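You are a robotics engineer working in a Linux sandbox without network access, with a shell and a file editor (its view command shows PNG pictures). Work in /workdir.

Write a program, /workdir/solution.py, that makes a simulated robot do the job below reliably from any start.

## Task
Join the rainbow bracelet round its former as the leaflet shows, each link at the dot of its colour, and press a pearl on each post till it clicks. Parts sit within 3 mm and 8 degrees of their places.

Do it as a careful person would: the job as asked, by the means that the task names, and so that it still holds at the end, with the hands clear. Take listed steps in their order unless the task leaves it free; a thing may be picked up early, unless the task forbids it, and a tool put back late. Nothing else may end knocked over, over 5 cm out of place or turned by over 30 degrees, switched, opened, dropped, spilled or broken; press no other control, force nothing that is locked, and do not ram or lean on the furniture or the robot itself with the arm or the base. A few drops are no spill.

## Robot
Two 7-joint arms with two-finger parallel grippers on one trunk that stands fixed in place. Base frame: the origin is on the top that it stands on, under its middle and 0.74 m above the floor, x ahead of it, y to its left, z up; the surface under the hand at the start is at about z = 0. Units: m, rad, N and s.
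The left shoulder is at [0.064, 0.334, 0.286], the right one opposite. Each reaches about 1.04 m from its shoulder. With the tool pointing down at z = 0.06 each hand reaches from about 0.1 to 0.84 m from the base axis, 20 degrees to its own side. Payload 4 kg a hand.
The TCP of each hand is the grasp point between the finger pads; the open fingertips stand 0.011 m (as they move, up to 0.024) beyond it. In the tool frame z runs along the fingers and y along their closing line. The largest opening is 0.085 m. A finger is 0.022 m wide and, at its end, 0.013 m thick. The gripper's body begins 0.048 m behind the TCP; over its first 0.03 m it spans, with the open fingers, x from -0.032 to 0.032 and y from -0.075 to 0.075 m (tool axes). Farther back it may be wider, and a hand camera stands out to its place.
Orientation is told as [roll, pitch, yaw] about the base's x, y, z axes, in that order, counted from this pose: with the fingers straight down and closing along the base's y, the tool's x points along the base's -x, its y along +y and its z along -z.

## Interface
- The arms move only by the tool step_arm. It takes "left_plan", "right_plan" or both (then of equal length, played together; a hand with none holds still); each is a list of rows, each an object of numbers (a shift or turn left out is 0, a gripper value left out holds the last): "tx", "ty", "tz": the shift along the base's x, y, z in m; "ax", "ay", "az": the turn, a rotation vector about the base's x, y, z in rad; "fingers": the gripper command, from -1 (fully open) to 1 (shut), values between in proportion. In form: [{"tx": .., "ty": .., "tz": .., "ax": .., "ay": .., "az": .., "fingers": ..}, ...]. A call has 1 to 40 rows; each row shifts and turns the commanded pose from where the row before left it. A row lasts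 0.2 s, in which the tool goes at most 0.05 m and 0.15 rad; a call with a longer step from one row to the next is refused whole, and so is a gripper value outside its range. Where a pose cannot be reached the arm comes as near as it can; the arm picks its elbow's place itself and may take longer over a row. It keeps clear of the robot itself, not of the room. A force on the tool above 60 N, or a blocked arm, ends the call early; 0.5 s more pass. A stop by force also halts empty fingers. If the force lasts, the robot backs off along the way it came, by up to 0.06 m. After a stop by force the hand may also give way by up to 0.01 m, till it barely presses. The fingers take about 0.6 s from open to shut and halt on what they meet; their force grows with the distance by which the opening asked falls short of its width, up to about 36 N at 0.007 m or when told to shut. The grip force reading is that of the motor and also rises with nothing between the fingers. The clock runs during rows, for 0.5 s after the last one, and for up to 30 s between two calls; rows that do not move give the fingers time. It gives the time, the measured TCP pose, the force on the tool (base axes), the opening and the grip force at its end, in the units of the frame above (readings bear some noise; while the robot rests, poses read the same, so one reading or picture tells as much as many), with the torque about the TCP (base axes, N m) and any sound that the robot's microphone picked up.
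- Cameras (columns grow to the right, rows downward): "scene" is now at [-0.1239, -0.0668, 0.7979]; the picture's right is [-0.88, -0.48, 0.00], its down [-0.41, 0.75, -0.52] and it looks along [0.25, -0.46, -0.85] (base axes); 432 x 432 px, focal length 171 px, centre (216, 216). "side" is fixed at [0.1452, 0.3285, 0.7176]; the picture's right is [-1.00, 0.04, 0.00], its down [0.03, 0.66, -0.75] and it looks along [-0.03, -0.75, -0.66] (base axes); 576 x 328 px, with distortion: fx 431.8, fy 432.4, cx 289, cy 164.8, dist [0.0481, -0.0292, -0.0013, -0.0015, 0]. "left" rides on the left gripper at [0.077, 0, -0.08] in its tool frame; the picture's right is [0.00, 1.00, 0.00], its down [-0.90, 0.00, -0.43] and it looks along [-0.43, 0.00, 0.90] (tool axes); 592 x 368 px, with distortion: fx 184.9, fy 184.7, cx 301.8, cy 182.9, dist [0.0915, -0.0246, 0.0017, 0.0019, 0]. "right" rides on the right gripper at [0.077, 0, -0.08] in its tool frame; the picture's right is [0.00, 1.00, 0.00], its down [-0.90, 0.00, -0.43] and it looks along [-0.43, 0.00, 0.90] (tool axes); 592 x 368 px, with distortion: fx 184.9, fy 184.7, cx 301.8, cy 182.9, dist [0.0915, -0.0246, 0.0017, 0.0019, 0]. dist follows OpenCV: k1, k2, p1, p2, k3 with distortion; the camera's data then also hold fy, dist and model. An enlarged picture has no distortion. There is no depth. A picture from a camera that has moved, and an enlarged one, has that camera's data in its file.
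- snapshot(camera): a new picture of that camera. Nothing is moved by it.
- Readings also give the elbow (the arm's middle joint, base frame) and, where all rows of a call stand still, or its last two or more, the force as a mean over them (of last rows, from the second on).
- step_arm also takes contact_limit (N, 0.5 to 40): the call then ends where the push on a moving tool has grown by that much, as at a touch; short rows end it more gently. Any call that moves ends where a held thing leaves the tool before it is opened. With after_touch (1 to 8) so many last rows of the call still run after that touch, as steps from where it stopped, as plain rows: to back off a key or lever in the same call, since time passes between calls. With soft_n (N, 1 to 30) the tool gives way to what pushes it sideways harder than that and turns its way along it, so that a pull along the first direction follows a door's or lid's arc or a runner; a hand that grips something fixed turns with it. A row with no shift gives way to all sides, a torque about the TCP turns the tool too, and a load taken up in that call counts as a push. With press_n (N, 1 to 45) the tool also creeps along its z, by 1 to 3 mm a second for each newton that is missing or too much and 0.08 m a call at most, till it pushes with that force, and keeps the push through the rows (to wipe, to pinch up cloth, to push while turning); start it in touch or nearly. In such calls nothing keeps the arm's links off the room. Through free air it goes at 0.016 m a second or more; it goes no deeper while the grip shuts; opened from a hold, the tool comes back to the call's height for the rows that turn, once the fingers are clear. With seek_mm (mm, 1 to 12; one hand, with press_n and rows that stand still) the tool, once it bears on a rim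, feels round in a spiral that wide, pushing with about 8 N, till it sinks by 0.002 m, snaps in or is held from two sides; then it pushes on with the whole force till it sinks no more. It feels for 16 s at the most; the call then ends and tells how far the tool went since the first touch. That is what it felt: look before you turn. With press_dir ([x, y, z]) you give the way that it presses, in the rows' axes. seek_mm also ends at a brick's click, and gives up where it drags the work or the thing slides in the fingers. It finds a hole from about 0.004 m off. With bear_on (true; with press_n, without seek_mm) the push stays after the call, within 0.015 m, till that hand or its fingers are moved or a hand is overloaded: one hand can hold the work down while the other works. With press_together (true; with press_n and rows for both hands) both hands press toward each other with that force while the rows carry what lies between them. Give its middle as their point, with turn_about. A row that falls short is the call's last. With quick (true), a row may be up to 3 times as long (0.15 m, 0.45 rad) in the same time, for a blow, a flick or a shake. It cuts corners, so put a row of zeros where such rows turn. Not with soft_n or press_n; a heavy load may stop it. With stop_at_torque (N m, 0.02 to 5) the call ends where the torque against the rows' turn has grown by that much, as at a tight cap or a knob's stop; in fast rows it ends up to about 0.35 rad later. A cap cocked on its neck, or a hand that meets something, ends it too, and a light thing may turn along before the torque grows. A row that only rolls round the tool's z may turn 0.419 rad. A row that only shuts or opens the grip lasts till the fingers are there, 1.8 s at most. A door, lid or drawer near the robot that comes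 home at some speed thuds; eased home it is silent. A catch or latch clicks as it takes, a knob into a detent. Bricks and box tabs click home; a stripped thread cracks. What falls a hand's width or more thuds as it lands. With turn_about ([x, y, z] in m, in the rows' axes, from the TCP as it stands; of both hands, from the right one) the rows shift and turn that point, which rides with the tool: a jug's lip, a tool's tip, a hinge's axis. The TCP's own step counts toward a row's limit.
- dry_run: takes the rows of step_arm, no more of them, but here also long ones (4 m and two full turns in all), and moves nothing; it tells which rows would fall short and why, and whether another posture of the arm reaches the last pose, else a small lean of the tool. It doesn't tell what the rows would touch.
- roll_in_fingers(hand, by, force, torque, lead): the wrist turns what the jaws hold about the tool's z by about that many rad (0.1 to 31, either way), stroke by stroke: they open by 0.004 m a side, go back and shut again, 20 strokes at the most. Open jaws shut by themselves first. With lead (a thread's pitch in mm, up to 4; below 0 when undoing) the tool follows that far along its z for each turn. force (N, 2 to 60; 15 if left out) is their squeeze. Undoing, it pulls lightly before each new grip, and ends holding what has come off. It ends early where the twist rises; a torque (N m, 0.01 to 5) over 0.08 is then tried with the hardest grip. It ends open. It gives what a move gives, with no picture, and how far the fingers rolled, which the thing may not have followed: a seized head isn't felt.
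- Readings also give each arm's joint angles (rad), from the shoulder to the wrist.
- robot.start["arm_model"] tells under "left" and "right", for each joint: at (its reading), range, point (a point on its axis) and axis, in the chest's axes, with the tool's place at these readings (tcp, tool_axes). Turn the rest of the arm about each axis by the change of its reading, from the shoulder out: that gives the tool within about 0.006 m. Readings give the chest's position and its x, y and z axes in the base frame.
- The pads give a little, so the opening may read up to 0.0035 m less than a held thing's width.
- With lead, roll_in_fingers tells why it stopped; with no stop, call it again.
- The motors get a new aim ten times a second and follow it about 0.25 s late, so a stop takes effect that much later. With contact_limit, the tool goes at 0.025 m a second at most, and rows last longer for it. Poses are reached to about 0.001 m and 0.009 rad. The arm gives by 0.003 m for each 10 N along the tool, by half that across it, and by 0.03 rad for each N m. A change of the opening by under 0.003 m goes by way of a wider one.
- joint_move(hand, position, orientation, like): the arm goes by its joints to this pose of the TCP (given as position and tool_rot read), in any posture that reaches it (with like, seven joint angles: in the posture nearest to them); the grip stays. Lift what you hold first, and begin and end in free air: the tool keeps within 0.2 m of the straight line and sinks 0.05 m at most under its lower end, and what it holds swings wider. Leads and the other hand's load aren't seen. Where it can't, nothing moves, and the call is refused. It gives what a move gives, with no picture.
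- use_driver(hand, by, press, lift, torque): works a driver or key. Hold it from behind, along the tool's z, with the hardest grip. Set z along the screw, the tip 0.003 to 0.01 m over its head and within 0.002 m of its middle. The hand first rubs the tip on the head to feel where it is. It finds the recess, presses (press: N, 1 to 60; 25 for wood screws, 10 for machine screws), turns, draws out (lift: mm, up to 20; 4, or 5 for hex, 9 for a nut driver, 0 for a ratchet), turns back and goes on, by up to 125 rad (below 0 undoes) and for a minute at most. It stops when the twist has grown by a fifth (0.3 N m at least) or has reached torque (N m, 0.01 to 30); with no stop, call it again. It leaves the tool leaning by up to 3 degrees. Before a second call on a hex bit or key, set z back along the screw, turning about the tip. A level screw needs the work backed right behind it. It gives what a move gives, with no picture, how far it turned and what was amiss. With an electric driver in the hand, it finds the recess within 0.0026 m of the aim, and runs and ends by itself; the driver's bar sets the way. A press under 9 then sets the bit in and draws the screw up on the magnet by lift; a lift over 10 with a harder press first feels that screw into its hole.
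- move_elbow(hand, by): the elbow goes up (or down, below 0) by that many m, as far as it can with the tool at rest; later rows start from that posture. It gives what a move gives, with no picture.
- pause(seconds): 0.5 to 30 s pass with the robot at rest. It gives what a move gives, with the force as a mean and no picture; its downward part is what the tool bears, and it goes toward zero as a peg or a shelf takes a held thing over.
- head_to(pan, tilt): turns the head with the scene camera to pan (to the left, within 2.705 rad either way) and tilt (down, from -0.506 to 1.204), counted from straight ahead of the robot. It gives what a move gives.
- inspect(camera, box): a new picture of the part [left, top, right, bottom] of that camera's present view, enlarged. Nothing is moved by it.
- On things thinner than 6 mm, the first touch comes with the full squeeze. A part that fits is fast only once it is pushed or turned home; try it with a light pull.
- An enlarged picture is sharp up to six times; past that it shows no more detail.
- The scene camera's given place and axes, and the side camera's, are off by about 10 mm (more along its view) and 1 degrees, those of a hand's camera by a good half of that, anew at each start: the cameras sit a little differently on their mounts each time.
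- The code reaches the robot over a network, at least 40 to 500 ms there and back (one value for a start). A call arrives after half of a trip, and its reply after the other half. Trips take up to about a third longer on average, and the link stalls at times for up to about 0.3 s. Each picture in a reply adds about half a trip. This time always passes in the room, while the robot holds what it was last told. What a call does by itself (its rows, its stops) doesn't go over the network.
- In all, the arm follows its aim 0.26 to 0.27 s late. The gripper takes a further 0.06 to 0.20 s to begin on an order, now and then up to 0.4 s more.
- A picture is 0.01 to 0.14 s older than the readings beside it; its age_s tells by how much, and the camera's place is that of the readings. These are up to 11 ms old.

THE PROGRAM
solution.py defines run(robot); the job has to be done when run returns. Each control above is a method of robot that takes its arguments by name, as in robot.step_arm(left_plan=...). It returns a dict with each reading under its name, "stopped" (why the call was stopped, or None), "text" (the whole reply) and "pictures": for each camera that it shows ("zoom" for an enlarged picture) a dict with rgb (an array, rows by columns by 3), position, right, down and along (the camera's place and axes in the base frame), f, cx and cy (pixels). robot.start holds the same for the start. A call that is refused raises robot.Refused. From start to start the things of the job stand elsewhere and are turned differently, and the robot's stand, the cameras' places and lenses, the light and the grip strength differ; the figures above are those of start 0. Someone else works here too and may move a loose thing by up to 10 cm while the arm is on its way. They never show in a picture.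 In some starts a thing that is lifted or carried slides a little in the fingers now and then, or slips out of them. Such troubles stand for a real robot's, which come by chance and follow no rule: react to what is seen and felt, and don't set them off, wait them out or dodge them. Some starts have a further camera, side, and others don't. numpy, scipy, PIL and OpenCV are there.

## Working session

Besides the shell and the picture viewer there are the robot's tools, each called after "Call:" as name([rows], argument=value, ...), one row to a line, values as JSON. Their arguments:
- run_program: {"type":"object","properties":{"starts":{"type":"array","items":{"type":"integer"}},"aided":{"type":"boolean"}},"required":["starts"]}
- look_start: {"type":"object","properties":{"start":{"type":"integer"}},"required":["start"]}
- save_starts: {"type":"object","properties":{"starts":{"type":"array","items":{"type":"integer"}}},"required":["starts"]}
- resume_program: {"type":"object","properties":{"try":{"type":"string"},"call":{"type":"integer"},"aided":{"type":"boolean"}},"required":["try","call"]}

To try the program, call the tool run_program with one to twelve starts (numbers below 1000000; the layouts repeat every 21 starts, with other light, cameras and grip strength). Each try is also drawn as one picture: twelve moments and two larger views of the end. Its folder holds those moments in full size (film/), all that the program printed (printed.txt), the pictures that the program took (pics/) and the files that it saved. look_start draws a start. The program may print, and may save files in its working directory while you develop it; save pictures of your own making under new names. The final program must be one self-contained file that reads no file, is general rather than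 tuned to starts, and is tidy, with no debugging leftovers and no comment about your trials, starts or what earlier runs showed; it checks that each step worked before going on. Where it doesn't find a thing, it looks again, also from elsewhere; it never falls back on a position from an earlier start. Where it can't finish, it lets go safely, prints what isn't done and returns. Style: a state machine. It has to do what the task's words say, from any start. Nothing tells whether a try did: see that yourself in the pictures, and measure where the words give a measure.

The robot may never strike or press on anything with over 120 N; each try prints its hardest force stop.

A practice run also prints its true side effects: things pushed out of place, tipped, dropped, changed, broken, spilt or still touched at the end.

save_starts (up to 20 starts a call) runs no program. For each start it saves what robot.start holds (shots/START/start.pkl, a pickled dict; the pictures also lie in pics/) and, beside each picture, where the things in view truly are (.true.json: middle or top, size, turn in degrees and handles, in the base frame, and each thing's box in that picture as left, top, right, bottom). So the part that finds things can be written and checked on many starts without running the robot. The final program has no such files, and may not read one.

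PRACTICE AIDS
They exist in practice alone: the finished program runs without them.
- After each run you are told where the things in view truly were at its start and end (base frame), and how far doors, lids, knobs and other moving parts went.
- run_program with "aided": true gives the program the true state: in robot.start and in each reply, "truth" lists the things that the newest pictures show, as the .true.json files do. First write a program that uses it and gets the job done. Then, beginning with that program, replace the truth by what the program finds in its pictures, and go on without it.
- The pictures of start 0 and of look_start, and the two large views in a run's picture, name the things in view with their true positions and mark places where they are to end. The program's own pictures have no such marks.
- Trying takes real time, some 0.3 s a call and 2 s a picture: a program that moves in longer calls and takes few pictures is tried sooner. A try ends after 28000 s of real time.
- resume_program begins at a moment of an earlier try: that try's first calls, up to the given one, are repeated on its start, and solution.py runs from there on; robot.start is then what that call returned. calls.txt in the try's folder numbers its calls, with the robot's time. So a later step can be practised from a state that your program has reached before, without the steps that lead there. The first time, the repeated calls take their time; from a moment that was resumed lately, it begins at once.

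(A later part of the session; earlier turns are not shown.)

```bash
cd /workdir && cat dev/src/10_base.py dev/src/20_vision.py
```

```text
"""Builds the rainbow bracelet on its former and caps each post with a pearl.

The job is a state machine (class Job). One hand does the work, the other is parked. The hand's
camera is calibrated on the former's dots. Every part is located by fitting its shape to the
edges in enlarged pictures: before the pick, again in the fingers, and once more where it was put.
"""
import contextlib
import functools
import itertools
from collections import Counter, namedtuple

import cv2
import numpy as np
from scipy.optimize import least_squares
from scipy.spatial.transform import Rotation

MM = 0.001
DEG = np.pi / 180
UP = np.array([0.0, 0.0, 1.0])

# The kit. Seen from above, the colours run clockwise round the former.
RING_COLOURS = ("red", "orange", "yellow", "green", "blue", "purple")
POST_COLOURS = ("red", "yellow", "blue")
LEAFLET_ORDER = ("blue", "yellow", "orange", "green", "purple")
RING_RADIUS = 36 * MM
CHORD_RADIUS = RING_RADIUS * np.cos(30 * DEG)
DOT_RING, DOT_RADIUS = 52 * MM, 5.5 * MM
DISC_RADIUS, DISC_HEIGHT = 66 * MM, 12.3 * MM
BOSS_RADIUS, BOSS_HEIGHT = 27.5 * MM, 6 * MM
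PIN_HEIGHT = 3 * MM
LINK_HALF_WIDTH, LINK_HEIGHT, TAB_HEIGHT, BODY_ANGLE = 5.95 * MM, 20.7 * MM, 10.5 * MM, 18 * DEG
POST_RADIUS, POST_TIP_RADIUS, POST_HEIGHT, HOLE_RADIUS = 2.5 * MM, 1.5 * MM, 29 * MM, 3 * MM
PEARL_RADIUS, PEARL_HEIGHT, PEARL_SEAT_HEIGHT, CLICK_TRAVEL = 6.66 * MM, 11.3 * MM, 21.3 * MM, 1.5 * MM
BRACELET_TOP = DISC_HEIGHT + PEARL_SEAT_HEIGHT + PEARL_HEIGHT
FELT_HEIGHT = 5 * MM
LEAFLET_WIDTH, LEAFLET_HEIGHT, LEAFLET_DEPTH, LEAFLET_LEAN = 0.42, 0.265, 0.195, 27 * DEG

# Colour: first hue, last hue (degrees), least saturation.
HUES = {"red": (340, 9, 0.42), "orange": (10, 25, 0.56), "yellow": (39, 62, 0.40), "green": (95, 165, 0.27),
        "blue": (216, 242, 0.36), "purple": (248, 300, 0.26), "wood": (20, 40, 0.32)}


# ---------------------------------------------------------------- poses (4 x 4 matrices)

def rotation(vector):
    return Rotation.from_rotvec(vector).as_matrix()


def pose(position=(0, 0, 0), axes=np.eye(3)):
    matrix = np.eye(4)
    matrix[:3, :3], matrix[:3, 3] = axes, position
    return matrix


def shift(x=0.0, y=0.0, z=0.0):
    return pose((x, y, z))


def turn(x=0.0, y=0.0, z=0.0):
    return pose(axes=rotation([x, y, z]))


def inverse(matrix):
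    return pose(-matrix[:3, :3].T @ matrix[:3, 3], matrix[:3, :3].T)


def apply(matrix, points):
    return np.asarray(points) @ matrix[:3, :3].T + matrix[:3, 3]


def carried(matrices, points):
    """The points under each of many poses."""
    return points @ matrices[:, :3, :3].transpose(0, 2, 1) + matrices[:, None, :3, 3]


def difference(start, end):
    """The shift and the rotation vector that lead from one pose to another, in base axes; also for many pairs."""
    axes = end[..., :3, :3] @ np.swapaxes(start[..., :3, :3], -1, -2)
    skew = axes[..., [2, 0, 1], [1, 2, 0]] - axes[..., [1, 2, 0], [2, 0, 1]]
    angle = np.arctan2(norm(skew), np.einsum("...ii", axes) - 1)
    return end[..., :3, 3] - start[..., :3, 3], unit(skew) * angle[..., None]


def interpolate(start, end, length, angle):
    """Poses after start up to end, at most that length and angle apart."""
    move, spin = difference(start, end)
    count = int(max(1, np.ceil(norm(move) / length), np.ceil(norm(spin) / angle)))
    return [pose(start[:3, 3] + move * k / count, rotation(spin * k / count) @ start[:3, :3])
            for k in range(1, count + 1)]


def norm(vectors):
    return np.sqrt(np.einsum("...i,...i", vectors, vectors))


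def unit(vectors):
    return vectors / (norm(vectors)[..., None] + 1e-12)


def polar(radius, angle, z=0.0):
    radius, angle, z = np.broadcast_arrays(radius, angle, z)
    return np.stack([radius * np.cos(angle), radius * np.sin(angle), z], -1)


def bearing(vector):
    return np.arctan2(vector[1], vector[0])


def wrap(angle):
    return (angle + np.pi) % (2 * np.pi) - np.pi


def tilt(matrix):
    return np.arccos(np.clip(matrix[2, 2], -1, 1))


def outside(a, b):
    """Signed distance to what two shapes have in common, whose faces meet at right angles."""
    return np.sqrt(np.maximum(a, 0) ** 2 + np.maximum(b, 0) ** 2) + np.minimum(np.maximum(a, b), 0)


def prism_distance(flat, z, bottom, top):
    """Signed distance to an upright prism, given the signed distance to its ground plan."""
    return outside(flat, np.maximum(bottom - z, z - top))


def cylinder_distance(points, centre, radius, bottom, top):
    return prism_distance(norm(points[..., :2] - centre[:2]) - radius, points[..., 2], bottom, top)


def box_distance(points, centre, half_sizes):
    x, y, z = np.moveaxis(np.abs(points - centre) - half_sizes, -1, 0)
    return outside(outside(x, y), z)


def capsule_distance(points, start, end, radius):
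    along = np.clip((points - start) @ (end - start) / ((end - start) @ (end - start)), 0, 1)
    return norm(points - start - along[..., None] * (end - start)) - radius


# ---------------------------------------------------------------- shapes of the parts

# A way to hold a part: the closing line, the point held, the width there, how far the fingers' lowest corner
# stays over the foot of the upright part (None: only for a part that has fallen over), how much less good it
# is than the best grip, and by how many mm the fingers may be set aside and higher. Nips hold it with the very
# corner of the pads, where room is scarce: mm up from the point, in from the pad's side, and in from its tip.
Grip = namedtuple("Grip", "axis point width low cost variants nips", defaults=[()])
SHIFTED = ((0, 0), (0, 2), (3.5, 0), (-3.5, 0))


class LinkShape:
    """An arc of the ring. Origin: at its foot, midway between its posts or holes; x points outward."""

    middle = np.array([2.4 * MM, 0, LINK_HEIGHT / 2])
    arc_centre = np.array([-CHORD_RADIUS, 0, 0])
    joints = np.array([[0, -RING_RADIUS / 2, 0], [0, RING_RADIUS / 2, 0]])

    def __init__(self, has_posts):
        self.has_posts = has_posts
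        self.tab = (0.0, TAB_HEIGHT) if has_posts else (TAB_HEIGHT, LINK_HEIGHT)
        self.radii = (RING_RADIUS - LINK_HALF_WIDTH, RING_RADIUS + LINK_HALF_WIDTH)
        self.fixed_curves = self._fixed_curves()
        self.pieces = self._convex_pieces()
        self.corners = np.concatenate(self.pieces)
        self.radius = norm(self.corners - self.middle).max()
        length = RING_RADIUS + 2 * LINK_HALF_WIDTH
        across = Grip([1, 0, 0], [3.6 * MM, 0, LINK_HEIGHT], 14.4 * MM, 8.5 * MM, 0.5 * has_posts, SHIFTED)
        by_posts = Grip([0, 1, 0], [0, 0, 21 * MM], RING_RADIUS + 2 * POST_RADIUS, 13 * MM, 0.0, SHIFTED,
                        [(up, inset, inset) for up in (2, 4) for inset in (2.5, 3.2, 4, 5.5)])
        by_low_ends = Grip([0, 1, 0], [0, 0, 7 * MM], length, None, 0.0, SHIFTED)
        by_high_ends = Grip([0, 1, 0], [0, 0, 17 * MM], length, 10.5 * MM, 0.0, SHIFTED)
        self.grips = [across, by_posts, by_low_ends] if has_posts else [across, by_high_ends]

    def _on_arc(self, radius, angle, z):
        return self.arc_centre + polar(radius, angle, z)

    def _fixed_curves(self):
        curves = [self._on_arc(radius, np.linspace(-BODY_ANGLE, BODY_ANGLE, 15), z)
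                  for radius in self.radii for z in (0, LINK_HEIGHT)]
        step_end = LINK_HEIGHT if self.has_posts else 0.0
        for side, joint in zip((-1, 1), self.joints):
            for z in self.tab:
                curves += [self._on_arc(radius, side * np.linspace(BODY_ANGLE, 30 * DEG, 7), z) for radius in self.radii]
                curves.append(joint + polar(LINK_HALF_WIDTH, side * np.linspace(30, 210, 17) * DEG, z))
            curves += [self._on_arc(np.linspace(*self.radii, 9), side * BODY_ANGLE, z) for z in (step_end, TAB_HEIGHT)]
            curves += [self._on_arc(radius, side * BODY_ANGLE, np.linspace(step_end, TAB_HEIGHT, 9)) for radius in self.radii]
            if not self.has_posts:
                curves += [joint + polar(HOLE_RADIUS, np.linspace(0, 2 * np.pi, 21), z) for z in self.tab]
        return curves

    def _convex_pieces(self):
        def sector(first, last, heights):
            return np.array([self._on_arc(r, a, z) for r in self.radii for a in (first, last) for z in heights])

        cuts = np.linspace(-BODY_ANGLE, BODY_ANGLE, 4)
        pieces = [sector(a, b, (0, LINK_HEIGHT)) for a, b in zip(cuts, cuts[1:])]
        for side, joint in zip((-1, 1), self.joints):
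            end = [joint + polar(LINK_HALF_WIDTH, side * np.linspace(30, 210, 7) * DEG, z) for z in self.tab]
            pieces.append(np.concatenate([sector(side * BODY_ANGLE, side * 30 * DEG, self.tab)] + end))
            if self.has_posts:
                pieces.append(np.concatenate([joint + polar(POST_RADIUS, np.arange(8) * 45 * DEG, z)
                                              for z in (TAB_HEIGHT, POST_HEIGHT)]))
        return pieces

    @property
    def coloured_pieces(self):
        return [piece for piece in self.pieces if piece[:, 2].max() <= LINK_HEIGHT]

    def distance(self, points):
        x, y, z = points[..., 0], np.abs(points[..., 1]), points[..., 2]
        radius, angle = np.hypot(x + CHORD_RADIUS, y), np.arctan2(y, x + CHORD_RADIUS)
        band, from_joint = np.abs(radius - RING_RADIUS) - LINK_HALF_WIDTH, np.hypot(x, y - RING_RADIUS / 2)
        tabs = prism_distance(np.where(angle < 30 * DEG, band, from_joint - LINK_HALF_WIDTH), z, *self.tab)
        body = prism_distance(np.maximum(band, (angle - BODY_ANGLE) * radius), z, 0, LINK_HEIGHT)
        if self.has_posts:
            return np.minimum(np.minimum(tabs, body), prism_distance(from_joint - POST_RADIUS, z, 0, POST_HEIGHT - MM))
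        return np.maximum(np.minimum(tabs, body), HOLE_RADIUS - from_joint)

    def contour(self, eye):
        """The edges seen from eye: points, tangents, and which of them border on the link's colour."""
        def grazes(centre, radius):
            slant = np.arccos(min(radius / norm((eye - centre)[:2]), 1))
            return wrap(bearing(eye - centre) + np.array([-slant, slant]))

        curves, steel = list(self.fixed_curves), []
        curves += [self._on_arc(self.radii[1], angle, np.linspace(0, LINK_HEIGHT, 17) if abs(angle) < BODY_ANGLE else np.linspace(*self.tab, 9))
                   for angle in grazes(self.arc_centre, self.radii[1]) if abs(angle) < 30 * DEG]
        for joint in self.joints:
            curves += [joint + polar(LINK_HALF_WIDTH, angle, np.linspace(*self.tab, 9))
                       for angle in grazes(joint, LINK_HALF_WIDTH) if abs(wrap(angle * np.sign(joint[1]) - 120 * DEG)) < 90 * DEG]
            if self.has_posts:
                steel += [joint + polar(POST_RADIUS, angle, np.linspace(TAB_HEIGHT, POST_HEIGHT - MM, 13))
                          for angle in grazes(joint, POST_RADIUS)]
                steel.append(joint + polar(POST_TIP_RADIUS, np.linspace(0, 2 * np.pi, 11), POST_HEIGHT))
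        points = np.concatenate([(c[1:] + c[:-1]) / 2 for c in curves + steel])
        tangents = unit(np.concatenate([c[1:] - c[:-1] for c in curves + steel]))
        coloured = np.arange(len(points)) < sum(len(c) - 1 for c in curves)
        sight = points[:, None] + unit(eye - points)[:, None] * (np.geomspace(0.6, 50, 24) * MM)[:, None]
        seen = self.distance(sight).min(1) > -0.15 * MM
        return points[seen], tangents[seen], coloured[seen]


class PearlShape:
    """A rounded barrel with its hole below. Origin: the middle of its foot."""

    middle = np.array([0, 0, PEARL_HEIGHT / 2])
    profile = np.array([[4.68, 0], [5.6, 0.7], [6.2, 1.6], [6.56, 3], [6.66, 5], [6.61, 7], [6.4, 8.2], [5.95, 9.2],
                        [5.2, 10.1], [4.27, 10.7], [2.54, 11.15], [0, 11.3]]) * MM
    radius = 8 * MM
    grips = [Grip([0, 1, 0], [0, 0, 6 * MM], 2 * PEARL_RADIUS, 1.8 * MM, 0.0, ((0, 0), (0, 1.2), (2, 0), (-2, 0)),
                  [(-0.4, 3, 1.5), (-0.4, 2.6, 1.4)])]

    def __init__(self):
        self.corners = np.concatenate([polar(r, np.arange(12) * 30 * DEG, z) for r, z in self.profile])

    def distance(self, points):
        rounding = 2.5 * MM
        return cylinder_distance(points, np.zeros(2), PEARL_RADIUS - rounding, rounding, PEARL_HEIGHT - rounding) - rounding

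    def farthest(self, directions):
        """The point that stands out most in each direction."""
        support = np.stack([norm(directions[:, :2]), directions[:, 2]], 1) @ self.profile.T
        radius, z = self.profile[support.argmax(1)].T
        return polar(radius, np.arctan2(directions[:, 1], directions[:, 0]), z)

    def contour(self, eye):
        sight = unit(eye - self.middle)
        across = unit(np.cross(sight, UP + [1e-3, 0, 0]))
        angles = np.arange(60)[:, None] * 6 * DEG
        normals = np.cos(angles) * across + np.sin(angles) * np.cross(sight, across)
        return self.farthest(normals), np.cross(normals, sight), np.zeros(len(normals), bool)


POST_LINK, HOLE_LINK, PEARL = LinkShape(True), LinkShape(False), PearlShape()


def shape_of(kind):
    return PEARL if kind == "pearl" else POST_LINK if kind in POST_COLOURS else HOLE_LINK


def dot_places(former):
    return apply(former, polar(DOT_RING, -60 * DEG * np.arange(6)))


def seat_of(former, colour):
    return former @ turn(z=-60 * DEG * RING_COLOURS.index(colour)) @ shift(x=CHORD_RADIUS)


def pearl_seats(former):
    return [former @ pose(polar(RING_RADIUS, (30 - 60 * post) * DEG, PEARL_SEAT_HEIGHT)) for post in range(6)]


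def resting(shape, place, floor):
    """The pose, moved up or down so that the part stands on a floor of that height."""
    return shift(z=floor - apply(place, shape.corners)[:, 2].min()) @ place


# ---------------------------------------------------------------- pictures

class View:
    """A picture with its camera. The mount (shift, rotation vector) corrects the camera's told pose."""

    def __init__(self, picture, mount=np.zeros(6)):
        self.rgb = np.ascontiguousarray(picture["rgb"])
        self.height, self.width = self.rgb.shape[:2]
        left, _, right = np.linalg.svd(np.array([picture["right"], picture["down"], picture["along"]]).T)
        self.told = pose(picture["position"], left @ right)
        self.focal = np.array([picture["f"], picture.get("fy") or picture["f"]])
        self.centre = np.array([picture["cx"], picture["cy"]]) - 0.5
        self.distortion = np.zeros(5) if picture.get("dist") is None else np.array(picture["dist"], float)
        self._hsv = self._gradients = None
        self.tool = None
        self.screens = []  # Tests of which points the hand and its load hide.
        self.remount(mount)

    def remount(self, mount):
        self.camera = self.told @ pose(mount[:3], rotation(mount[3:]))
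        self.eye = self.camera[:3, 3]

    def project(self, points):
        """Pixels of points; those behind the camera land far outside the picture."""
        local = (np.asarray(points) - self.eye) @ self.camera[:3, :3]
        ahead = local[..., 2] > 0.3 * norm(local)
        depth = np.where(ahead, local[..., 2], 1.0)
        x, y = local[..., 0] / depth, local[..., 1] / depth
        if self.distortion.any():
            k1, k2, p1, p2, k3 = self.distortion
            r2 = x * x + y * y
            ahead = ahead & (r2 < 4.0)
            gain = 1 + r2 * (k1 + r2 * (k2 + r2 * k3))
            x, y = x * gain + 2 * p1 * x * y + p2 * (r2 + 2 * x * x), y * gain + p1 * (r2 + 2 * y * y) + 2 * p2 * x * y
        return np.where(ahead[..., None], np.stack([x, y], -1) * self.focal + self.centre, -1e4)

    def rays(self, pixels):
        flat = (np.asarray(pixels, float).reshape(-1, 1, 2) - self.centre) / self.focal
        flat = cv2.undistortPoints(flat, np.eye(3), self.distortion).reshape(np.shape(pixels))
        return unit(np.concatenate([flat, np.ones_like(flat[..., :1])], -1)) @ self.camera[:3, :3].T

    def on_plane(self, pixels, z):
        rays = self.rays(pixels)
        return self.eye + rays * ((z - self.eye[2]) / np.minimum(rays[..., 2], -0.02))[..., None]

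    def pixels_per_metre(self, point):
        return self.focal[0] / max((point - self.eye) @ self.camera[:3, 2], 0.02)

    def box_round(self, point, span):
        """The part of the picture round a point that shows about span metres from top to bottom."""
        size = np.array([self.width, self.height])
        half = size / 2 * np.clip(span * self.pixels_per_metre(point) / self.height, 1 / 6, 1)
        centre = np.clip(self.project(point), half, size - half)
        return np.round(np.r_[centre - half, centre + half]).astype(int).tolist()

    def contains(self, pixels, border=2):
        return ((pixels >= border) & (pixels < np.array([self.width, self.height]) - 1 - border)).all(-1)

    @staticmethod
    def sample(image, pixels):
        pixels = np.asarray(pixels, np.float32)
        if pixels.ndim == 2:
            return View.sample(image, pixels[None])[0]
        return cv2.remap(image, pixels[..., 0], pixels[..., 1], cv2.INTER_LINEAR)

    @property
    def hsv(self):
        if self._hsv is None:
            self._hsv = cv2.cvtColor(cv2.GaussianBlur(self.rgb.astype(np.float32) / 255, (0, 0), 0.6), cv2.COLOR_RGB2HSV)
        return self._hsv

    def mask(self, colour, pale=False):
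        """The pixels of a colour; with pale also those that glare has thinned, unless they could be wood."""
        first, last, saturation = HUES[colour]
        hue, sat, value = cv2.split(self.hsv)
        if pale:
            saturation = np.where((hue > 21) & (hue < 44), saturation, 0.7 * saturation)
        return (((hue - first) % 360 <= (last - first) % 360) & (sat > saturation) & (sat * value > 0.06)).astype(np.uint8)

    def edges(self, pixels, normals, reach):
        """Along each normal: the offsets tried, and the strength (0 to 1) of a like-directed edge at each."""
        if self._gradients is None:
            image = cv2.GaussianBlur(np.log(self.rgb.astype(np.float32) + 40), (0, 0), 1.0)
            self._gradients = [cv2.Sobel(image, cv2.CV_32F, dx, 1 - dx, scale=1 / 8) for dx in (1, 0)]
        step = 0.5
        offsets = np.arange(-np.ceil(reach / step) - 1, np.ceil(reach / step) + 2) * step
        places = pixels[:, None] + normals[:, None] * offsets[:, None]
        gx, gy = (cv2.remap(g, *places.astype(np.float32).transpose(2, 0, 1), cv2.INTER_CUBIC) for g in self._gradients)
        nx, ny = normals.T[:, :, None, None]
        across, along = norm(gx * nx + gy * ny), norm(gy * nx - gx * ny)
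        before, here, after = across[:, :-2], across[:, 1:-1], across[:, 2:]
        peak = (here > before) & (here >= after)
        fine = np.where(peak, 0.5 * (before - after) / np.minimum(before - 2 * here + after, -1e-9), 0)
        aligned = (here ** 2 / (here ** 2 + along[:, 1:-1] ** 2 + 1e-12)) ** 3
        return offsets[1:-1] + step * fine, peak * aligned * here ** 2 / (here ** 2 + 0.045 ** 2), places[:, 1:-1]


def match_edges(view, points, tangents, spread, allowed=None):
    """For model edge points: their pixels, normals, the offset to the nearest edge seen, and its weight."""
    pixels = view.project(points)
    direction = view.project(points + 0.1 * MM * tangents) - pixels
    normals = unit(direction[:, ::-1] * [1, -1])
    offsets, strength, places = view.edges(pixels, normals, 2.5 * spread)
    if allowed is not None:
        strength = strength * allowed(places)
    likelihood = strength * np.exp(-0.5 * (offsets / spread) ** 2)
    total = likelihood.sum(1)
    sharp = likelihood ** 2
    usable = view.contains(pixels) & (norm(direction) > 0.02 * MM * view.pixels_per_metre(points.mean(0)))
    return pixels, normals, (sharp * offsets).sum(1) / (sharp.sum(1) + 1e-12), usable * total / (total + 0.25), usable


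Fit = namedtuple("Fit", "pose score")
# How far from the model's edges (mm) the picture's edges are sought, round by round.
WIDE_SEARCH, NARROW_SEARCH = (1.5, 1.0, 0.7, 0.5, 0.35, 0.25, 0.18, 0.18), (0.5, 0.35, 0.25, 0.18, 0.18)


def fit_shape(views, kind, start, freedom, spreads=WIDE_SEARCH, others=(), axes=np.eye(3)):
    """Fit a part's edges to the pictures.

    freedom: how far the part may be from start, as three shifts (mm) and three turns (degrees) along
    the axes. others: parts that may stand before it. The score is the share of the part's edges that
    are seen where the fitted pose puts them.
    """
    shape, current = shape_of(kind), start.copy()
    stiffness = np.diag(1 / (np.array(freedom) * np.repeat([MM, DEG], 3))) @ np.kron(np.eye(2), axes.T)
    nearby = [None if kind == "pearl" else cv2.dilate(view.mask(kind, pale=True), np.ones((7, 7), np.uint8)).astype(np.float32)
              for view in views]
    score = 0.0
    for spread in spreads:
        outlines = []
        for view in views:
            points, tangents, coloured = shape.contour(apply(inverse(current), view.eye))
            keep = np.ones(len(points), bool)
            for hides in view.screens + [other.hides for other in others]:
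                keep &= ~hides(apply(current, points), view.eye)
            outlines.append((points[keep], tangents[keep], coloured[keep]))
        for _ in range(2):
            middle = apply(current, shape.middle)
            drift = np.r_[middle - apply(start, shape.middle), difference(start, current)[1]]
            rows, wanted, found, sought = [stiffness], [-stiffness @ drift], 0.0, 0
            for view, near, (points, tangents, coloured) in zip(views, nearby, outlines):
                if len(points) < 6:
                    continue
                points = apply(current, points)
                width = max(spread * MM * view.pixels_per_metre(middle), 0.9)
                allowed = None if near is None else (
                    lambda places: np.where(coloured[:, None], 0.15 + 0.85 * View.sample(near, places), 1.0))
                pixels, normals, offsets, weights, usable = match_edges(view, points, tangents @ current[:3, :3].T, width, allowed)
                slope = np.stack([((view.project(points + 0.1 * MM * axis) - pixels) * normals).sum(1)
                                  for axis in np.eye(3)], 1) / (0.1 * MM)
                scale = np.sqrt(weights) / (1.5 * width)
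                rows.append(np.hstack([slope, np.cross(points - middle, slope)]) * scale[:, None])
                wanted.append(offsets * scale)
                found, sought = found + weights.sum() / 0.8, sought + usable.sum()
            step = np.linalg.lstsq(np.vstack(rows), np.concatenate(wanted), rcond=None)[0]
            current = shift(*(middle + step[:3])) @ turn(*step[3:]) @ shift(*-middle) @ current
            score = found / max(sought, 20)
    return Fit(current, score)


def silhouette(view, pieces, part_pose):
    image = np.zeros((view.height, view.width), np.uint8)
    pixels = np.round(view.project(apply(part_pose, np.concatenate(pieces))) * 4).astype(np.int32)
    for corners in np.split(pixels, np.cumsum([len(piece) for piece in pieces])[:-1]):
        cv2.fillConvexPoly(image, cv2.convexHull(corners), 1, shift=2)
    return image


def blobs(mask, least=3):
    """Connected patches of a mask: centre, area and the patch's own mask."""
    count, labels, stats, centres = cv2.connectedComponentsWithStats(mask)
    return [(centres[k], stats[k, cv2.CC_STAT_AREA], labels == k) for k in range(1, count)
            if stats[k, cv2.CC_STAT_AREA] >= least]


def plane_area(view, pixel, z):
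    """The area of the level plane z that one pixel covers."""
    a, b, c = view.on_plane(pixel + np.array([[0, 0], [1, 0], [0, 1]]), z)
    return norm(np.cross(b - a, c - a))


# ---------------------------------------------------------------- the former

def find_former(view, z=DISC_HEIGHT):
    """The former's pose from its coloured dots, with the pixels of those seen; None if it isn't seen."""
    spots = []
    for index, colour in enumerate(RING_COLOURS):
        for centre, area, _ in blobs(view.mask(colour), 6):
            if 0.4 < area * plane_area(view, centre, z) / (np.pi * DOT_RADIUS ** 2) < 1.7:
                spots.append((index, centre, view.on_plane(centre, z)))
    wood, best, best_count = view.mask("wood").astype(np.float32), None, 2
    model = dot_places(np.eye(4))
    for (i, _, a), (j, _, b) in itertools.combinations(spots, 2):
        if i == j or abs(norm(b - a) / norm(model[j] - model[i]) - 1) > 0.15:
            continue
        guess = turn(z=bearing(b - a) - bearing(model[j] - model[i]))
        guess[:3, 3] = (a + b) / 2 - apply(guess, (model[i] + model[j]) / 2)
        places = dot_places(guess)
        seen = {k: centre for k, centre, place in spots if norm(place - places[k]) < 7 * MM}
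        face = apply(guess, polar(DOT_RING, (30 + 60 * np.arange(6)) * DEG + 12 * DEG))
        if len(seen) > best_count and View.sample(wood, view.project(np.vstack([face, guess[:3, 3]]))).mean() > 0.4:
            best, best_count = (guess, seen), len(seen)
    return best


def calibrate(sightings, former):
    """The camera's mount and the former's pose from (view, dots seen) pairs, and the misfit in pixels."""
    def unpack(x):
        for view, _ in sightings:
            view.remount(x[:6])
        return pose(x[6:9], rotation([0, 0, x[9]]))

    def prior(x):
        return 0.3 * np.r_[x[:3] / (6 * MM), x[3:6] / (0.7 * DEG), (x[8] - DISC_HEIGHT) / (3 * MM)]

    def centre_misfit(x):
        places = dot_places(unpack(x))
        return np.concatenate([view.project(places[k]) - pixel for view, dots in sightings for k, pixel in dots.items()] + [prior(x)])

    def rim_misfit(x, targets):
        points = apply(unpack(x), rims)
        return np.concatenate([((view.project(points) - pixels) * normals).sum(1) * weights
                               for (view, _), (pixels, normals, weights) in zip(sightings, targets)] + [prior(x)])

    angles = np.arange(24) * 15 * DEG
    rims = (dot_places(np.eye(4))[:, None] + polar(DOT_RADIUS, angles)).reshape(-1, 3)
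    tangents = np.tile(polar(1.0, angles + 90 * DEG), (6, 1))
    x = np.r_[np.zeros(6), former[:3, 3], bearing(former[:3, 0])]
    x = least_squares(centre_misfit, x, loss="soft_l1", f_scale=0.5, x_scale=0.01).x
    for spread in (2.0, 1.2):
        former, targets = unpack(x), []
        for view, dots in sightings:
            pixels, normals, offsets, weights, _ = match_edges(view, apply(former, rims), tangents @ former[:3, :3].T, spread)
            targets.append((pixels + normals * offsets[:, None], normals, (weights > 0.4) & np.repeat([k in dots for k in range(6)], 24)))
        solution = least_squares(rim_misfit, x, args=(targets,), loss="cauchy", f_scale=0.4, x_scale=0.01)
        x = solution.x
    return x[:6], unpack(x), np.median(np.abs(solution.fun[solution.fun != 0]))
```

```bash
cd /workdir && cat dev/src/22_finding.py dev/src/25_arm.py dev/src/30_hand.py
```

```text
# ---------------------------------------------------------------- finding things on the table

def spot_former(view):
    """Where a round patch of wood as large as the former lies, as seen from afar; None if there is none."""
    wood = cv2.morphologyEx(view.mask("wood"), cv2.MORPH_OPEN, np.ones((3, 3), np.uint8))
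    patches = [(area * plane_area(view, centre, DISC_HEIGHT) / (np.pi * DISC_RADIUS ** 2), view.on_plane(centre, DISC_HEIGHT))
               for centre, area, _ in blobs(wood, 20)]
    patches = [(abs(share - 0.8), place) for share, place in patches if 0.2 < share < 1.5 and norm(place) < 1.0]
    return min(patches, key=lambda patch: patch[0])[1] if patches else None


def table_mask(view, centre):
    """The pixels that have the tint of the table round the former's centre."""
    logs = np.log(cv2.GaussianBlur(view.rgb.astype(np.float32), (0, 0), 0.8) + 8)
    tint = logs[..., [0, 2]] - logs[..., [1]]
    pixels = view.project(centre * [1, 1, 0] + polar(np.linspace(0.08, 0.2, 6)[:, None], np.arange(60) * 6 * DEG)).reshape(-1, 2)
    samples = View.sample(np.dstack([tint, logs[..., 1]]), pixels[view.contains(pixels)] if view.contains(pixels).any() else pixels)
    usual = samples[(norm(samples[:, None] - samples) < 0.08).sum(1).argmax()]
    return ((norm(tint - usual[:2]) < 0.09) & (logs[..., 1] > usual[2] - 0.6)).astype(np.float32)


def find_leaflet(views, centre):
    """The leaflet's pose: its sheet faces the former's centre and covers print, and the table shows along its edges."""
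    def on_sheet(across, up):
        across, up = np.broadcast_arrays(across, up)
        return np.stack([np.maximum(up, 0) * np.tan(LEAFLET_LEAN) + np.minimum(up, 0), across, np.maximum(up, 0)], -1).reshape(-1, 3)

    def outline(inset):
        half, steps = LEAFLET_WIDTH / 2 - inset, np.linspace(0.03, 0.97, 12)
        return np.vstack([on_sheet((2 * steps - 1) * half, up) for up in (inset, LEAFLET_HEIGHT - inset)]
                         + [on_sheet(across, steps * LEAFLET_HEIGHT) for across in (-half, half)])

    def score(guesses, blur):
        places = np.tile(np.eye(4), (len(guesses), 1, 1))
        places[:, :3, :3], places[:, :2, 3] = rotation(np.outer(guesses[:, 2], UP)), guesses[:, :2]
        inner, outer, total = carried(places, np.vstack([sheet, outline(blur)])), carried(places, outline(-blur)), 0
        for view, (within, beside) in zip(views, evidence):
            facing = ((view.eye - places[:, :3, 3]) * (places[:, :3, :3] @ normal)).sum(1) > 0.05
            total += facing * (View.sample(within, view.project(inner)).sum(1) + View.sample(beside, view.project(outer)).sum(1))
        return total

    sheet = on_sheet(np.linspace(-0.42, 0.42, 8)[:, None] * LEAFLET_WIDTH, np.linspace(0.12, 0.8, 5) * LEAFLET_HEIGHT)
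    normal, evidence = np.array([-np.cos(LEAFLET_LEAN), 0, np.sin(LEAFLET_LEAN)]), []
    for view in views:
        table, bright = table_mask(view, centre), view.hsv[..., 2] > 0.3
        ink = cv2.blur(np.max([view.mask(colour) for colour in ("red", "green", "yellow", "purple")], 0).astype(np.float32), (15, 15))
        evidence.append((((0.15 * bright + 4 * np.minimum(ink, 0.3)) * (1 - table) - table).astype(np.float32), table))
    steps, chance = np.arange(-0.5, 0.51, 0.035), np.random.default_rng(0)
    guesses = np.array([(centre[0] + x, centre[1] + y, bearing((x, y)) + askew * DEG)
                        for x, y, askew in itertools.product(steps, steps, range(-60, 61, 12))])
    for blur in np.geomspace(25, 5, 7) * MM:
        best = guesses[np.argsort(-score(guesses, blur))[:40]]
        guesses = np.vstack([best, np.repeat(best, 40, 0) + chance.normal(size=(1600, 3)) * [0.6, 0.6, 3] * blur])
    return pose((*best[0, :2], 0), rotation(best[0, 2] * UP))


def spot_links(view, colour):
    """Where patches of a link's colour lie, those nearest to a link's size first."""
    mask = cv2.morphologyEx(view.mask(colour, pale=True), cv2.MORPH_CLOSE, np.ones((3, 3), np.uint8))
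    patches = [(area * plane_area(view, centre, LINK_HEIGHT / 2) / (650 * MM ** 2), centre) for centre, area, _ in blobs(mask, 5)]
    patches = sorted((patch for patch in patches if 0.06 < patch[0] < 4), key=lambda patch: abs(np.log(patch[0])))
    return [view.on_plane(centre, LINK_HEIGHT / 2) for _, centre in patches]


def spot_pearls(view):
    """Where white spots of a pearl's size lie, those that stand out most first."""
    white, spots = np.log(view.rgb.min(2).astype(np.float32) + 25), []
    for size in np.geomspace(1.2, 12, 9):
        core = cv2.GaussianBlur(white, (0, 0), 0.6 * size)
        ring = cv2.circle(np.zeros((2 * int(2.8 * size) + 3,) * 2, np.uint8), (int(2.8 * size) + 1,) * 2, int(2.8 * size), 1)
        contrast = core - cv2.dilate(cv2.GaussianBlur(white, (0, 0), 0.4 * size), ring)
        peaks = np.argwhere((contrast > 0.08) & (contrast == cv2.dilate(contrast, np.ones((5, 5), np.uint8))))
        for row, column in peaks:
            place = view.on_plane(np.array([column, row]), FELT_HEIGHT + PEARL.middle[2])
            if 0.7 < PEARL_RADIUS * view.pixels_per_metre(place) / (1.55 * size) < 1.4 and view.hsv[row, column, 1] < 0.25:
                spots.append((contrast[row, column], place))
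    places = []
    for _, place in sorted(spots, key=lambda spot: -spot[0]):
        if all(norm(place - other) > 9 * MM for other in places):
            places.append(place)
    return places


def link_guesses(view, colour, point, floor):
    """Poses of a link near a point whose outlines match its patch best: two upright ones, then some fallen ones."""
    shape, value, own = shape_of(colour), view.hsv[..., 2], view.mask(colour, pale=True)
    near = cv2.circle(np.zeros_like(own), np.round(view.project(point)).astype(int).tolist(),
                      int(45 * MM * view.pixels_per_metre(point)), 1, -1)
    glare = (value > 1.12 * np.median(value)) & (view.mask("wood") == 0)
    patches = blobs(cv2.morphologyEx((own | glare) & near, cv2.MORPH_CLOSE, np.ones((5, 5), np.uint8)), 30)
    if not patches:
        return []
    centre, area, patch = max(patches, key=lambda blob: own[blob[2]].sum())
    guesses = []
    for roll, count in ((0, 2), (90, 1), (-90, 1), (180, 1)):
        matches = []
        for yaw in np.arange(24) * 15 * DEG:
            place = resting(shape, turn(z=yaw) @ turn(y=roll * DEG), floor)
            middle = apply(place, shape.middle)
            place = shift(*view.on_plane(centre, middle[2]) - middle) @ place
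            outline = cv2.moments(silhouette(view, shape.coloured_pieces, place))
            if outline["m00"]:
                seen_at = np.array([outline["m10"], outline["m01"]]) / outline["m00"]
                place = shift(*view.on_plane(centre, middle[2]) - view.on_plane(seen_at, middle[2])) @ place
                common = cv2.countNonZero(silhouette(view, shape.coloured_pieces, place) & patch)
                matches.append((common / (area + outline["m00"] - common), place))
        guesses += [place for _, place in sorted(matches, key=lambda match: -match[0])[:count]]
    return guesses


# ---------------------------------------------------------------- the arm's kinematics

PARKED = (-2.2, 0.5, 0, 1.5, 0, 1.1)  # Swung back and outward; the last joint may stand as it likes.


class Arm:
    """Forward and inverse kinematics of one arm, for many postures at once."""

    def __init__(self, model, chest):
        self.known = np.array(model["at"])
        self.low, self.high = np.array(model["range"]).T
        frames = [chest @ pose(point, Rotation.align_vectors([axis], [UP])[0].as_matrix())
                  for point, axis in zip(model["point"], model["axis"])]
        frames.append(chest @ pose(model["tcp"], Rotation.from_matrix(np.array(model["tool_axes"]).T).as_matrix()))
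        self.first, self.links = frames[0], [inverse(a) @ b for a, b in zip(frames, frames[1:])]
        x, y = frames[0][:2, 3]
        self.foot, self.shoulder = np.array([x + 4.2 * MM, y + np.copysign(3 * MM, y), 0]), np.array([x, y, frames[1][2, 3]])
        self.fan = np.array([[azimuth, 0.5, 0, 1.5, 0, 1.1, 0] for azimuth in np.linspace(-3, 3, 25)])
        self.fan_tips = self.forward(self.fan)[0][:, :3, 3]
        self.parked_elbow = self.forward(np.array([[*PARKED, 0]]))[1][0, 3]

    def forward(self, joints):
        """The tool's poses, and a point and the axis of each joint."""
        columns, points, hinges = np.repeat(self.first.T[..., None], len(joints), 2), [], []
        for angles, link in zip((joints - self.known).T, self.links):
            x, y, z, origin = columns
            points.append(origin[:3])
            hinges.append(z[:3])
            cos, sin = np.cos(angles), np.sin(angles)
            columns = np.tensordot(link.T, [cos * x + sin * y, cos * y - sin * x, z, origin], 1)
        return columns.T, np.moveaxis(points, 2, 0), np.moveaxis(hinges, 2, 0)

    def slack(self, joints):
        """How far each joint is from its stops; the elbow's stop when stretched is counted as farther."""
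        return np.minimum(joints - self.low + [0, 0, 0, 0.1, 0, 0, 0], self.high - joints)

    def follow(self, tools, joints, rounds=25, free=0):
        """Postures near the given ones that reach the poses, elbow high and off the stops; and which do."""
        joints = np.array(joints, float)
        for step in range(rounds):
            reached, points, hinges = self.forward(joints)
            error = np.hstack(difference(reached, tools)) * [1, 1, 1, 0.3, 0.3, 0.3]
            slope = np.concatenate([np.cross(hinges, reached[:, None, :3, 3] - points), 0.3 * hinges], 2)
            crowded = np.maximum(0.45 - self.slack(joints), 0) * np.sign(self.low + self.high - 2 * joints)
            wish = (0.8 * crowded * (step >= free) - 0.12 * joints * [0, 0, 1, 0, 0, 0, 0]) * (step < rounds - 4)
            wanted = error - np.einsum("nij,ni->nj", slope, wish)
            gram = slope.transpose(0, 2, 1) @ slope + 1e-4 * np.eye(6)
            change = wish + (slope @ np.linalg.solve(gram, wanted[..., None]))[..., 0]
            joints += change * np.minimum(1, 0.6 / (np.abs(change).max(1, keepdims=True) + 1e-9))
            if step < free:
                joints[:, 6] = wrap(joints[:, 6])
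                joints[:, :6] = np.clip(joints[:, :6], self.low[:6] + 0.05, self.high[:6] - 0.05)
            else:
                joints = np.clip(joints, self.low + 0.05, self.high - 0.05)
        return joints, norm(error) < 0.5 * MM

    def solve(self, tools):
        """The most natural posture for each pose, and its cost: high behind the robot, infinite out of reach."""
        wrists = tools[:, :3, 3] - 0.31 * tools[:, :3, 2]
        seeds = self.fan[norm(wrists[:, None, :2] - self.fan_tips[:, :2]).argmin(1)]
        seeds = np.concatenate([seeds + [0, 0, 0, 0, roll, 0, 0] for roll in (0, 1.4, -1.4)])
        joints, reached = self.follow(np.tile(tools, (3, 1, 1)), seeds, rounds=45, free=15)
        cost = (3 * np.maximum(0.45 - self.slack(joints), 0).sum(1) + 0.4 * np.abs(joints[:, 2]) + 0.1 * np.abs(joints[:, 4])
                + np.maximum(0.4 - np.abs(joints[:, 5]), 0))
        cost = np.where(reached & (np.abs(joints[:, 2]) < 1.5), cost, np.inf).reshape(3, -1)
        cost += 25 * np.maximum(self.foot[0] - 0.05 - wrists[:, 0], 0)
        return joints.reshape(3, -1, 7)[cost.argmin(0), np.arange(len(tools))], cost.min(0)


# ---------------------------------------------------------------- the hand

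FULL_OPENING = 85.3 * MM
PAD_HALF_WIDTH, FINGER_THICKNESS = 11 * MM, 13 * MM
KEEP_OFF, LOAD_MARGIN = 8 * MM, 4.5 * MM
NO_LOAD = np.zeros((0, 3))
TOOL_DOWN = np.diag([-1.0, 1.0, -1.0])
CAMERA_AXES = np.array([[0, 1, 0], [-0.9025, 0, -0.4307], [-0.4307, 0, 0.9025]]).T


class Hindered(Exception):
    """A step could not be made as it was planned."""


def tip_reach(opening):
    """How far the fingertips stand beyond the TCP; their linkage swings them forward as they shut."""
    return 11 * MM + np.sqrt((57.5 * MM) ** 2 - (37 * MM - (FULL_OPENING - opening) / 2) ** 2) - 44 * MM


def tool_axes(yaw, lean=0.0):
    """The tool pointing down, then leant about its closing line; above 0 it leans to its camera's side."""
    return rotation([0, 0, yaw]) @ TOOL_DOWN @ rotation([0, -lean, 0])


def mirrored(half):
    balls = np.vstack([half, np.array(half) * [1, -1, 1, 1]])
    balls = np.unique(balls + 0.0, axis=0)
    return balls[:, :3], balls[:, 3]


@functools.lru_cache(maxsize=64)
def hand_surface(opening):
    """The front of the hand in the tool frame, as centres and radii; the fingers are points on their surface."""
    reach = tip_reach(opening)
    fingers = [(x * PAD_HALF_WIDTH / 3, opening / 2 + y * FINGER_THICKNESS / 3, reach - back * MM, 0)
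               for x in range(-3, 4) for y in range(4) for back in (0, 4, 8, 13, 19, 27, 36)
               if back == 0 or abs(x) == 3 or y in (0, 3)]
    return mirrored(fingers + [(0, opening / 2 + 0.017, reach - 0.046, 0.015), (0, opening / 4 + 0.032, -0.06, 0.024),
                               (0, 0, -0.088, 0.043), (0, 0, -0.115, 0.043), (0.08, 0, -0.09, 0.022), (0.055, 0.028, -0.145, 0.025)])


@functools.lru_cache(maxsize=64)
def hand_balls(opening):
    """The hand and wrist as the robot keeps them off its own body, which is KEEP_OFF larger than they are."""
    y, z = opening / 2 / MM, tip_reach(opening) / MM
    half = [(x, y + 6.3, z - 6, 17.2) for x in (-5.8, 5.8)] + [(x, y + 22, -52, 16) for x in (-10, 10)]
    half += [(0, y + 12, z - 24, 20), (0, y + 31, z - 42, 16.5), (0, 0, -87, 62), (77, 0, -102, 34), (51, 28, -144, 34)]
    half += [(0, 0, back, radius) for back, radius in zip(np.linspace(-126, -310, 7), (67, 62, 58, 58, 58, 58, 66))]
    return mirrored(np.array(half) * MM)


def laden_balls(opening, load):
    """The hand's balls together with those round the load's points (tool frame)."""
    centres, radii = hand_balls(round(opening, 4))
    return np.vstack([centres, load]), np.r_[radii, np.full(len(load), LOAD_MARGIN)]


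def hand_cover(tool, opening):
    """A test of which points the fingers and their linkage hide from an eye."""
    reach = tip_reach(opening)
    boxes = np.array([[[-PAD_HALF_WIDTH, opening / 2 + 0.3 * MM, reach - 0.06], [PAD_HALF_WIDTH, opening / 2 + FINGER_THICKNESS, reach]],
                      [[-0.02, opening / 2, -0.09], [0.02, opening / 2 + 0.035, reach - 0.038]],
                      [[-0.035, 0, -0.14], [0.035, 0.06, -0.048]]])

    def hidden(points, eye):
        points, eye = apply(inverse(tool), points), apply(inverse(tool), eye)
        covered = np.zeros(len(points), bool)
        for (low, high), mirror in itertools.product(boxes, ([1, 1, 1], [1, -1, 1])):
            ray = (eye - points) * mirror + 1e-12
            a, b = (low - points * mirror) / ray, (high - points * mirror) / ray
            covered |= np.maximum(np.minimum(a, b).max(1), 0) < np.minimum(np.maximum(a, b).min(1), 1)
        return covered

    return hidden


class Hand:
    """One arm with its gripper and camera. Both hands share the dict of the latest readings."""

    def __init__(self, robot, side, readings):
        self.robot, self.side, self.readings = robot, side, readings
        self.arm = Arm(robot.start["arm_model"][side], pose(readings["chest position"], np.array(readings["chest axes"]).T))
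        self.lens = robot.start["pictures"][side]
        self.mount, self.calibrated = np.zeros(6), False
        self.bias = np.zeros(3)
        self.camera_places = [apply(inverse(self.pose), self.lens["position"])]
        self.aim = self.pose
        self.grip_width = None
        self.heard, self.settled = "", False

    def _read(self, name):
        return np.array(self.readings[f"{self.side}_{name}"], float)

    @property
    def pose(self):
        axes = Rotation.from_euler("xyz", self._read("tool_rot")).as_matrix() @ TOOL_DOWN
        return pose(self._read("position") + self.bias, axes)

    @property
    def joints(self):
        return self._read("joint angles")

    @property
    def opening(self):
        return float(self._read("opening"))

    @property
    def camera_on_tool(self):
        return pose(np.mean(self.camera_places, 0), CAMERA_AXES)

    def _note(self, reply):
        self.readings.update(reply)
        self.settled = False
        self.heard += " ".join(line for line in reply["text"].splitlines() if line.startswith("heard"))
        return reply["stopped"]

    def _arrive(self, goal, stopped):
        """Keep track of the commanded pose, from which rows start, and make sure of the grip."""
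        miss, spin = difference(goal, self.pose)
        arrived = not stopped and norm(miss) < 4 * MM and norm(spin) < 0.04
        self.aim = pose(goal[:3, 3] + 0.4 * miss, rotation(0.4 * spin) @ goal[:3, :3]) if arrived else self.pose
        if self.grip_width is not None and abs(self.opening - self.grip_width) > 3 * MM:
            raise Hindered("the part has slipped from its grip")
        return arrived

    def _play(self, goals, length, **options):
        steps = [self.aim]
        for goal in goals:
            steps += interpolate(steps[-1], goal, length, 0.1)
        rows = [dict(zip(("tx", "ty", "tz", "ax", "ay", "az"), np.concatenate(difference(a, b)).tolist()))
                for a, b in zip(steps, steps[1:])] + [{}]
        stopped = None
        while rows and not stopped:
            stopped = self._note(self.robot.step_arm(**{f"{self.side}_plan": rows[:40]}, **options))
            rows = rows[40:]
        return self._arrive(goals[-1], stopped), stopped

    def move(self, goals, length=15 * MM):
        """Go straight from pose to pose."""
        arrived, stopped = self._play(goals, length)
        if not arrived and not stopped:
            arrived, stopped = self._play(goals[-1:], length)
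        if not arrived:
            raise Hindered(stopped or "the arm fell short")

    def rise(self, height):
        self.move([shift(z=height) @ self.aim])

    def feel(self, goals, force, length=4 * MM):
        """Go through poses till something pushes back that hard; tell whether the last was reached."""
        return self._play(goals, length, contact_limit=force)[0]

    def swing(self, postures):
        """Go through postures, by the joints."""
        for goal, joints in zip(self.arm.forward(np.array(postures))[0], postures):
            angles = Rotation.from_matrix(goal[:3, :3] @ TOOL_DOWN).as_euler("xyz")
            try:
                stopped = self._note(self.robot.joint_move(hand=self.side, position=(goal[:3, 3] - self.bias).tolist(),
                                                           orientation=angles.tolist(), like=joints.tolist()))
            except self.robot.Refused:
                self.move([goal], 30 * MM)
                continue
            if not self._arrive(goal, stopped):
                raise Hindered(stopped or "the arm fell short")

    def rest(self, seconds=0.5):
        self._note(self.robot.pause(seconds=seconds))
        self.settled = True

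    def open(self, opening):
        self.grip_width = None
        command = float(np.clip(1 - 2 * opening / FULL_OPENING, -1, 1))
        self._note(self.robot.step_arm(**{f"{self.side}_plan": [{"fingers": command}, {}, {}]}))

    def grip(self):
        self.open(0.0)
        self.grip_width, self.heard = self.opening, ""

    def look(self, point=None, span=0.0):
        """A picture; with a point, enlarged so that about span metres round it fit in its height."""
        if not self.settled:
            self.rest()
        if point is None:
            reply = self.robot.snapshot(camera=self.side)
        else:
            camera = self.pose @ self.camera_on_tool
            plain = View(dict(self.lens, **dict(zip(("right", "down", "along", "position"), camera[:3].T))), self.mount)
            reply = self.robot.inspect(camera=self.side, box=plain.box_round(point, span))
        self.readings.update(reply)
        view = View(reply["pictures"][self.side if point is None else "zoom"], self.mount)
        if not self.calibrated:
            self.camera_places.append(apply(inverse(self.pose), view.told[:3, 3] + self.bias))
        view.tool = view.told @ inverse(self.camera_on_tool)
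        view.screens.append(hand_cover(view.tool, self.opening))
        # The pictures tell where things are, so the hand's pose is counted from its camera's.
        offset = view.tool[:3, 3] - self.pose[:3, 3]
        self.bias, self.aim = self.bias + offset, shift(*offset) @ self.aim
        return view
```

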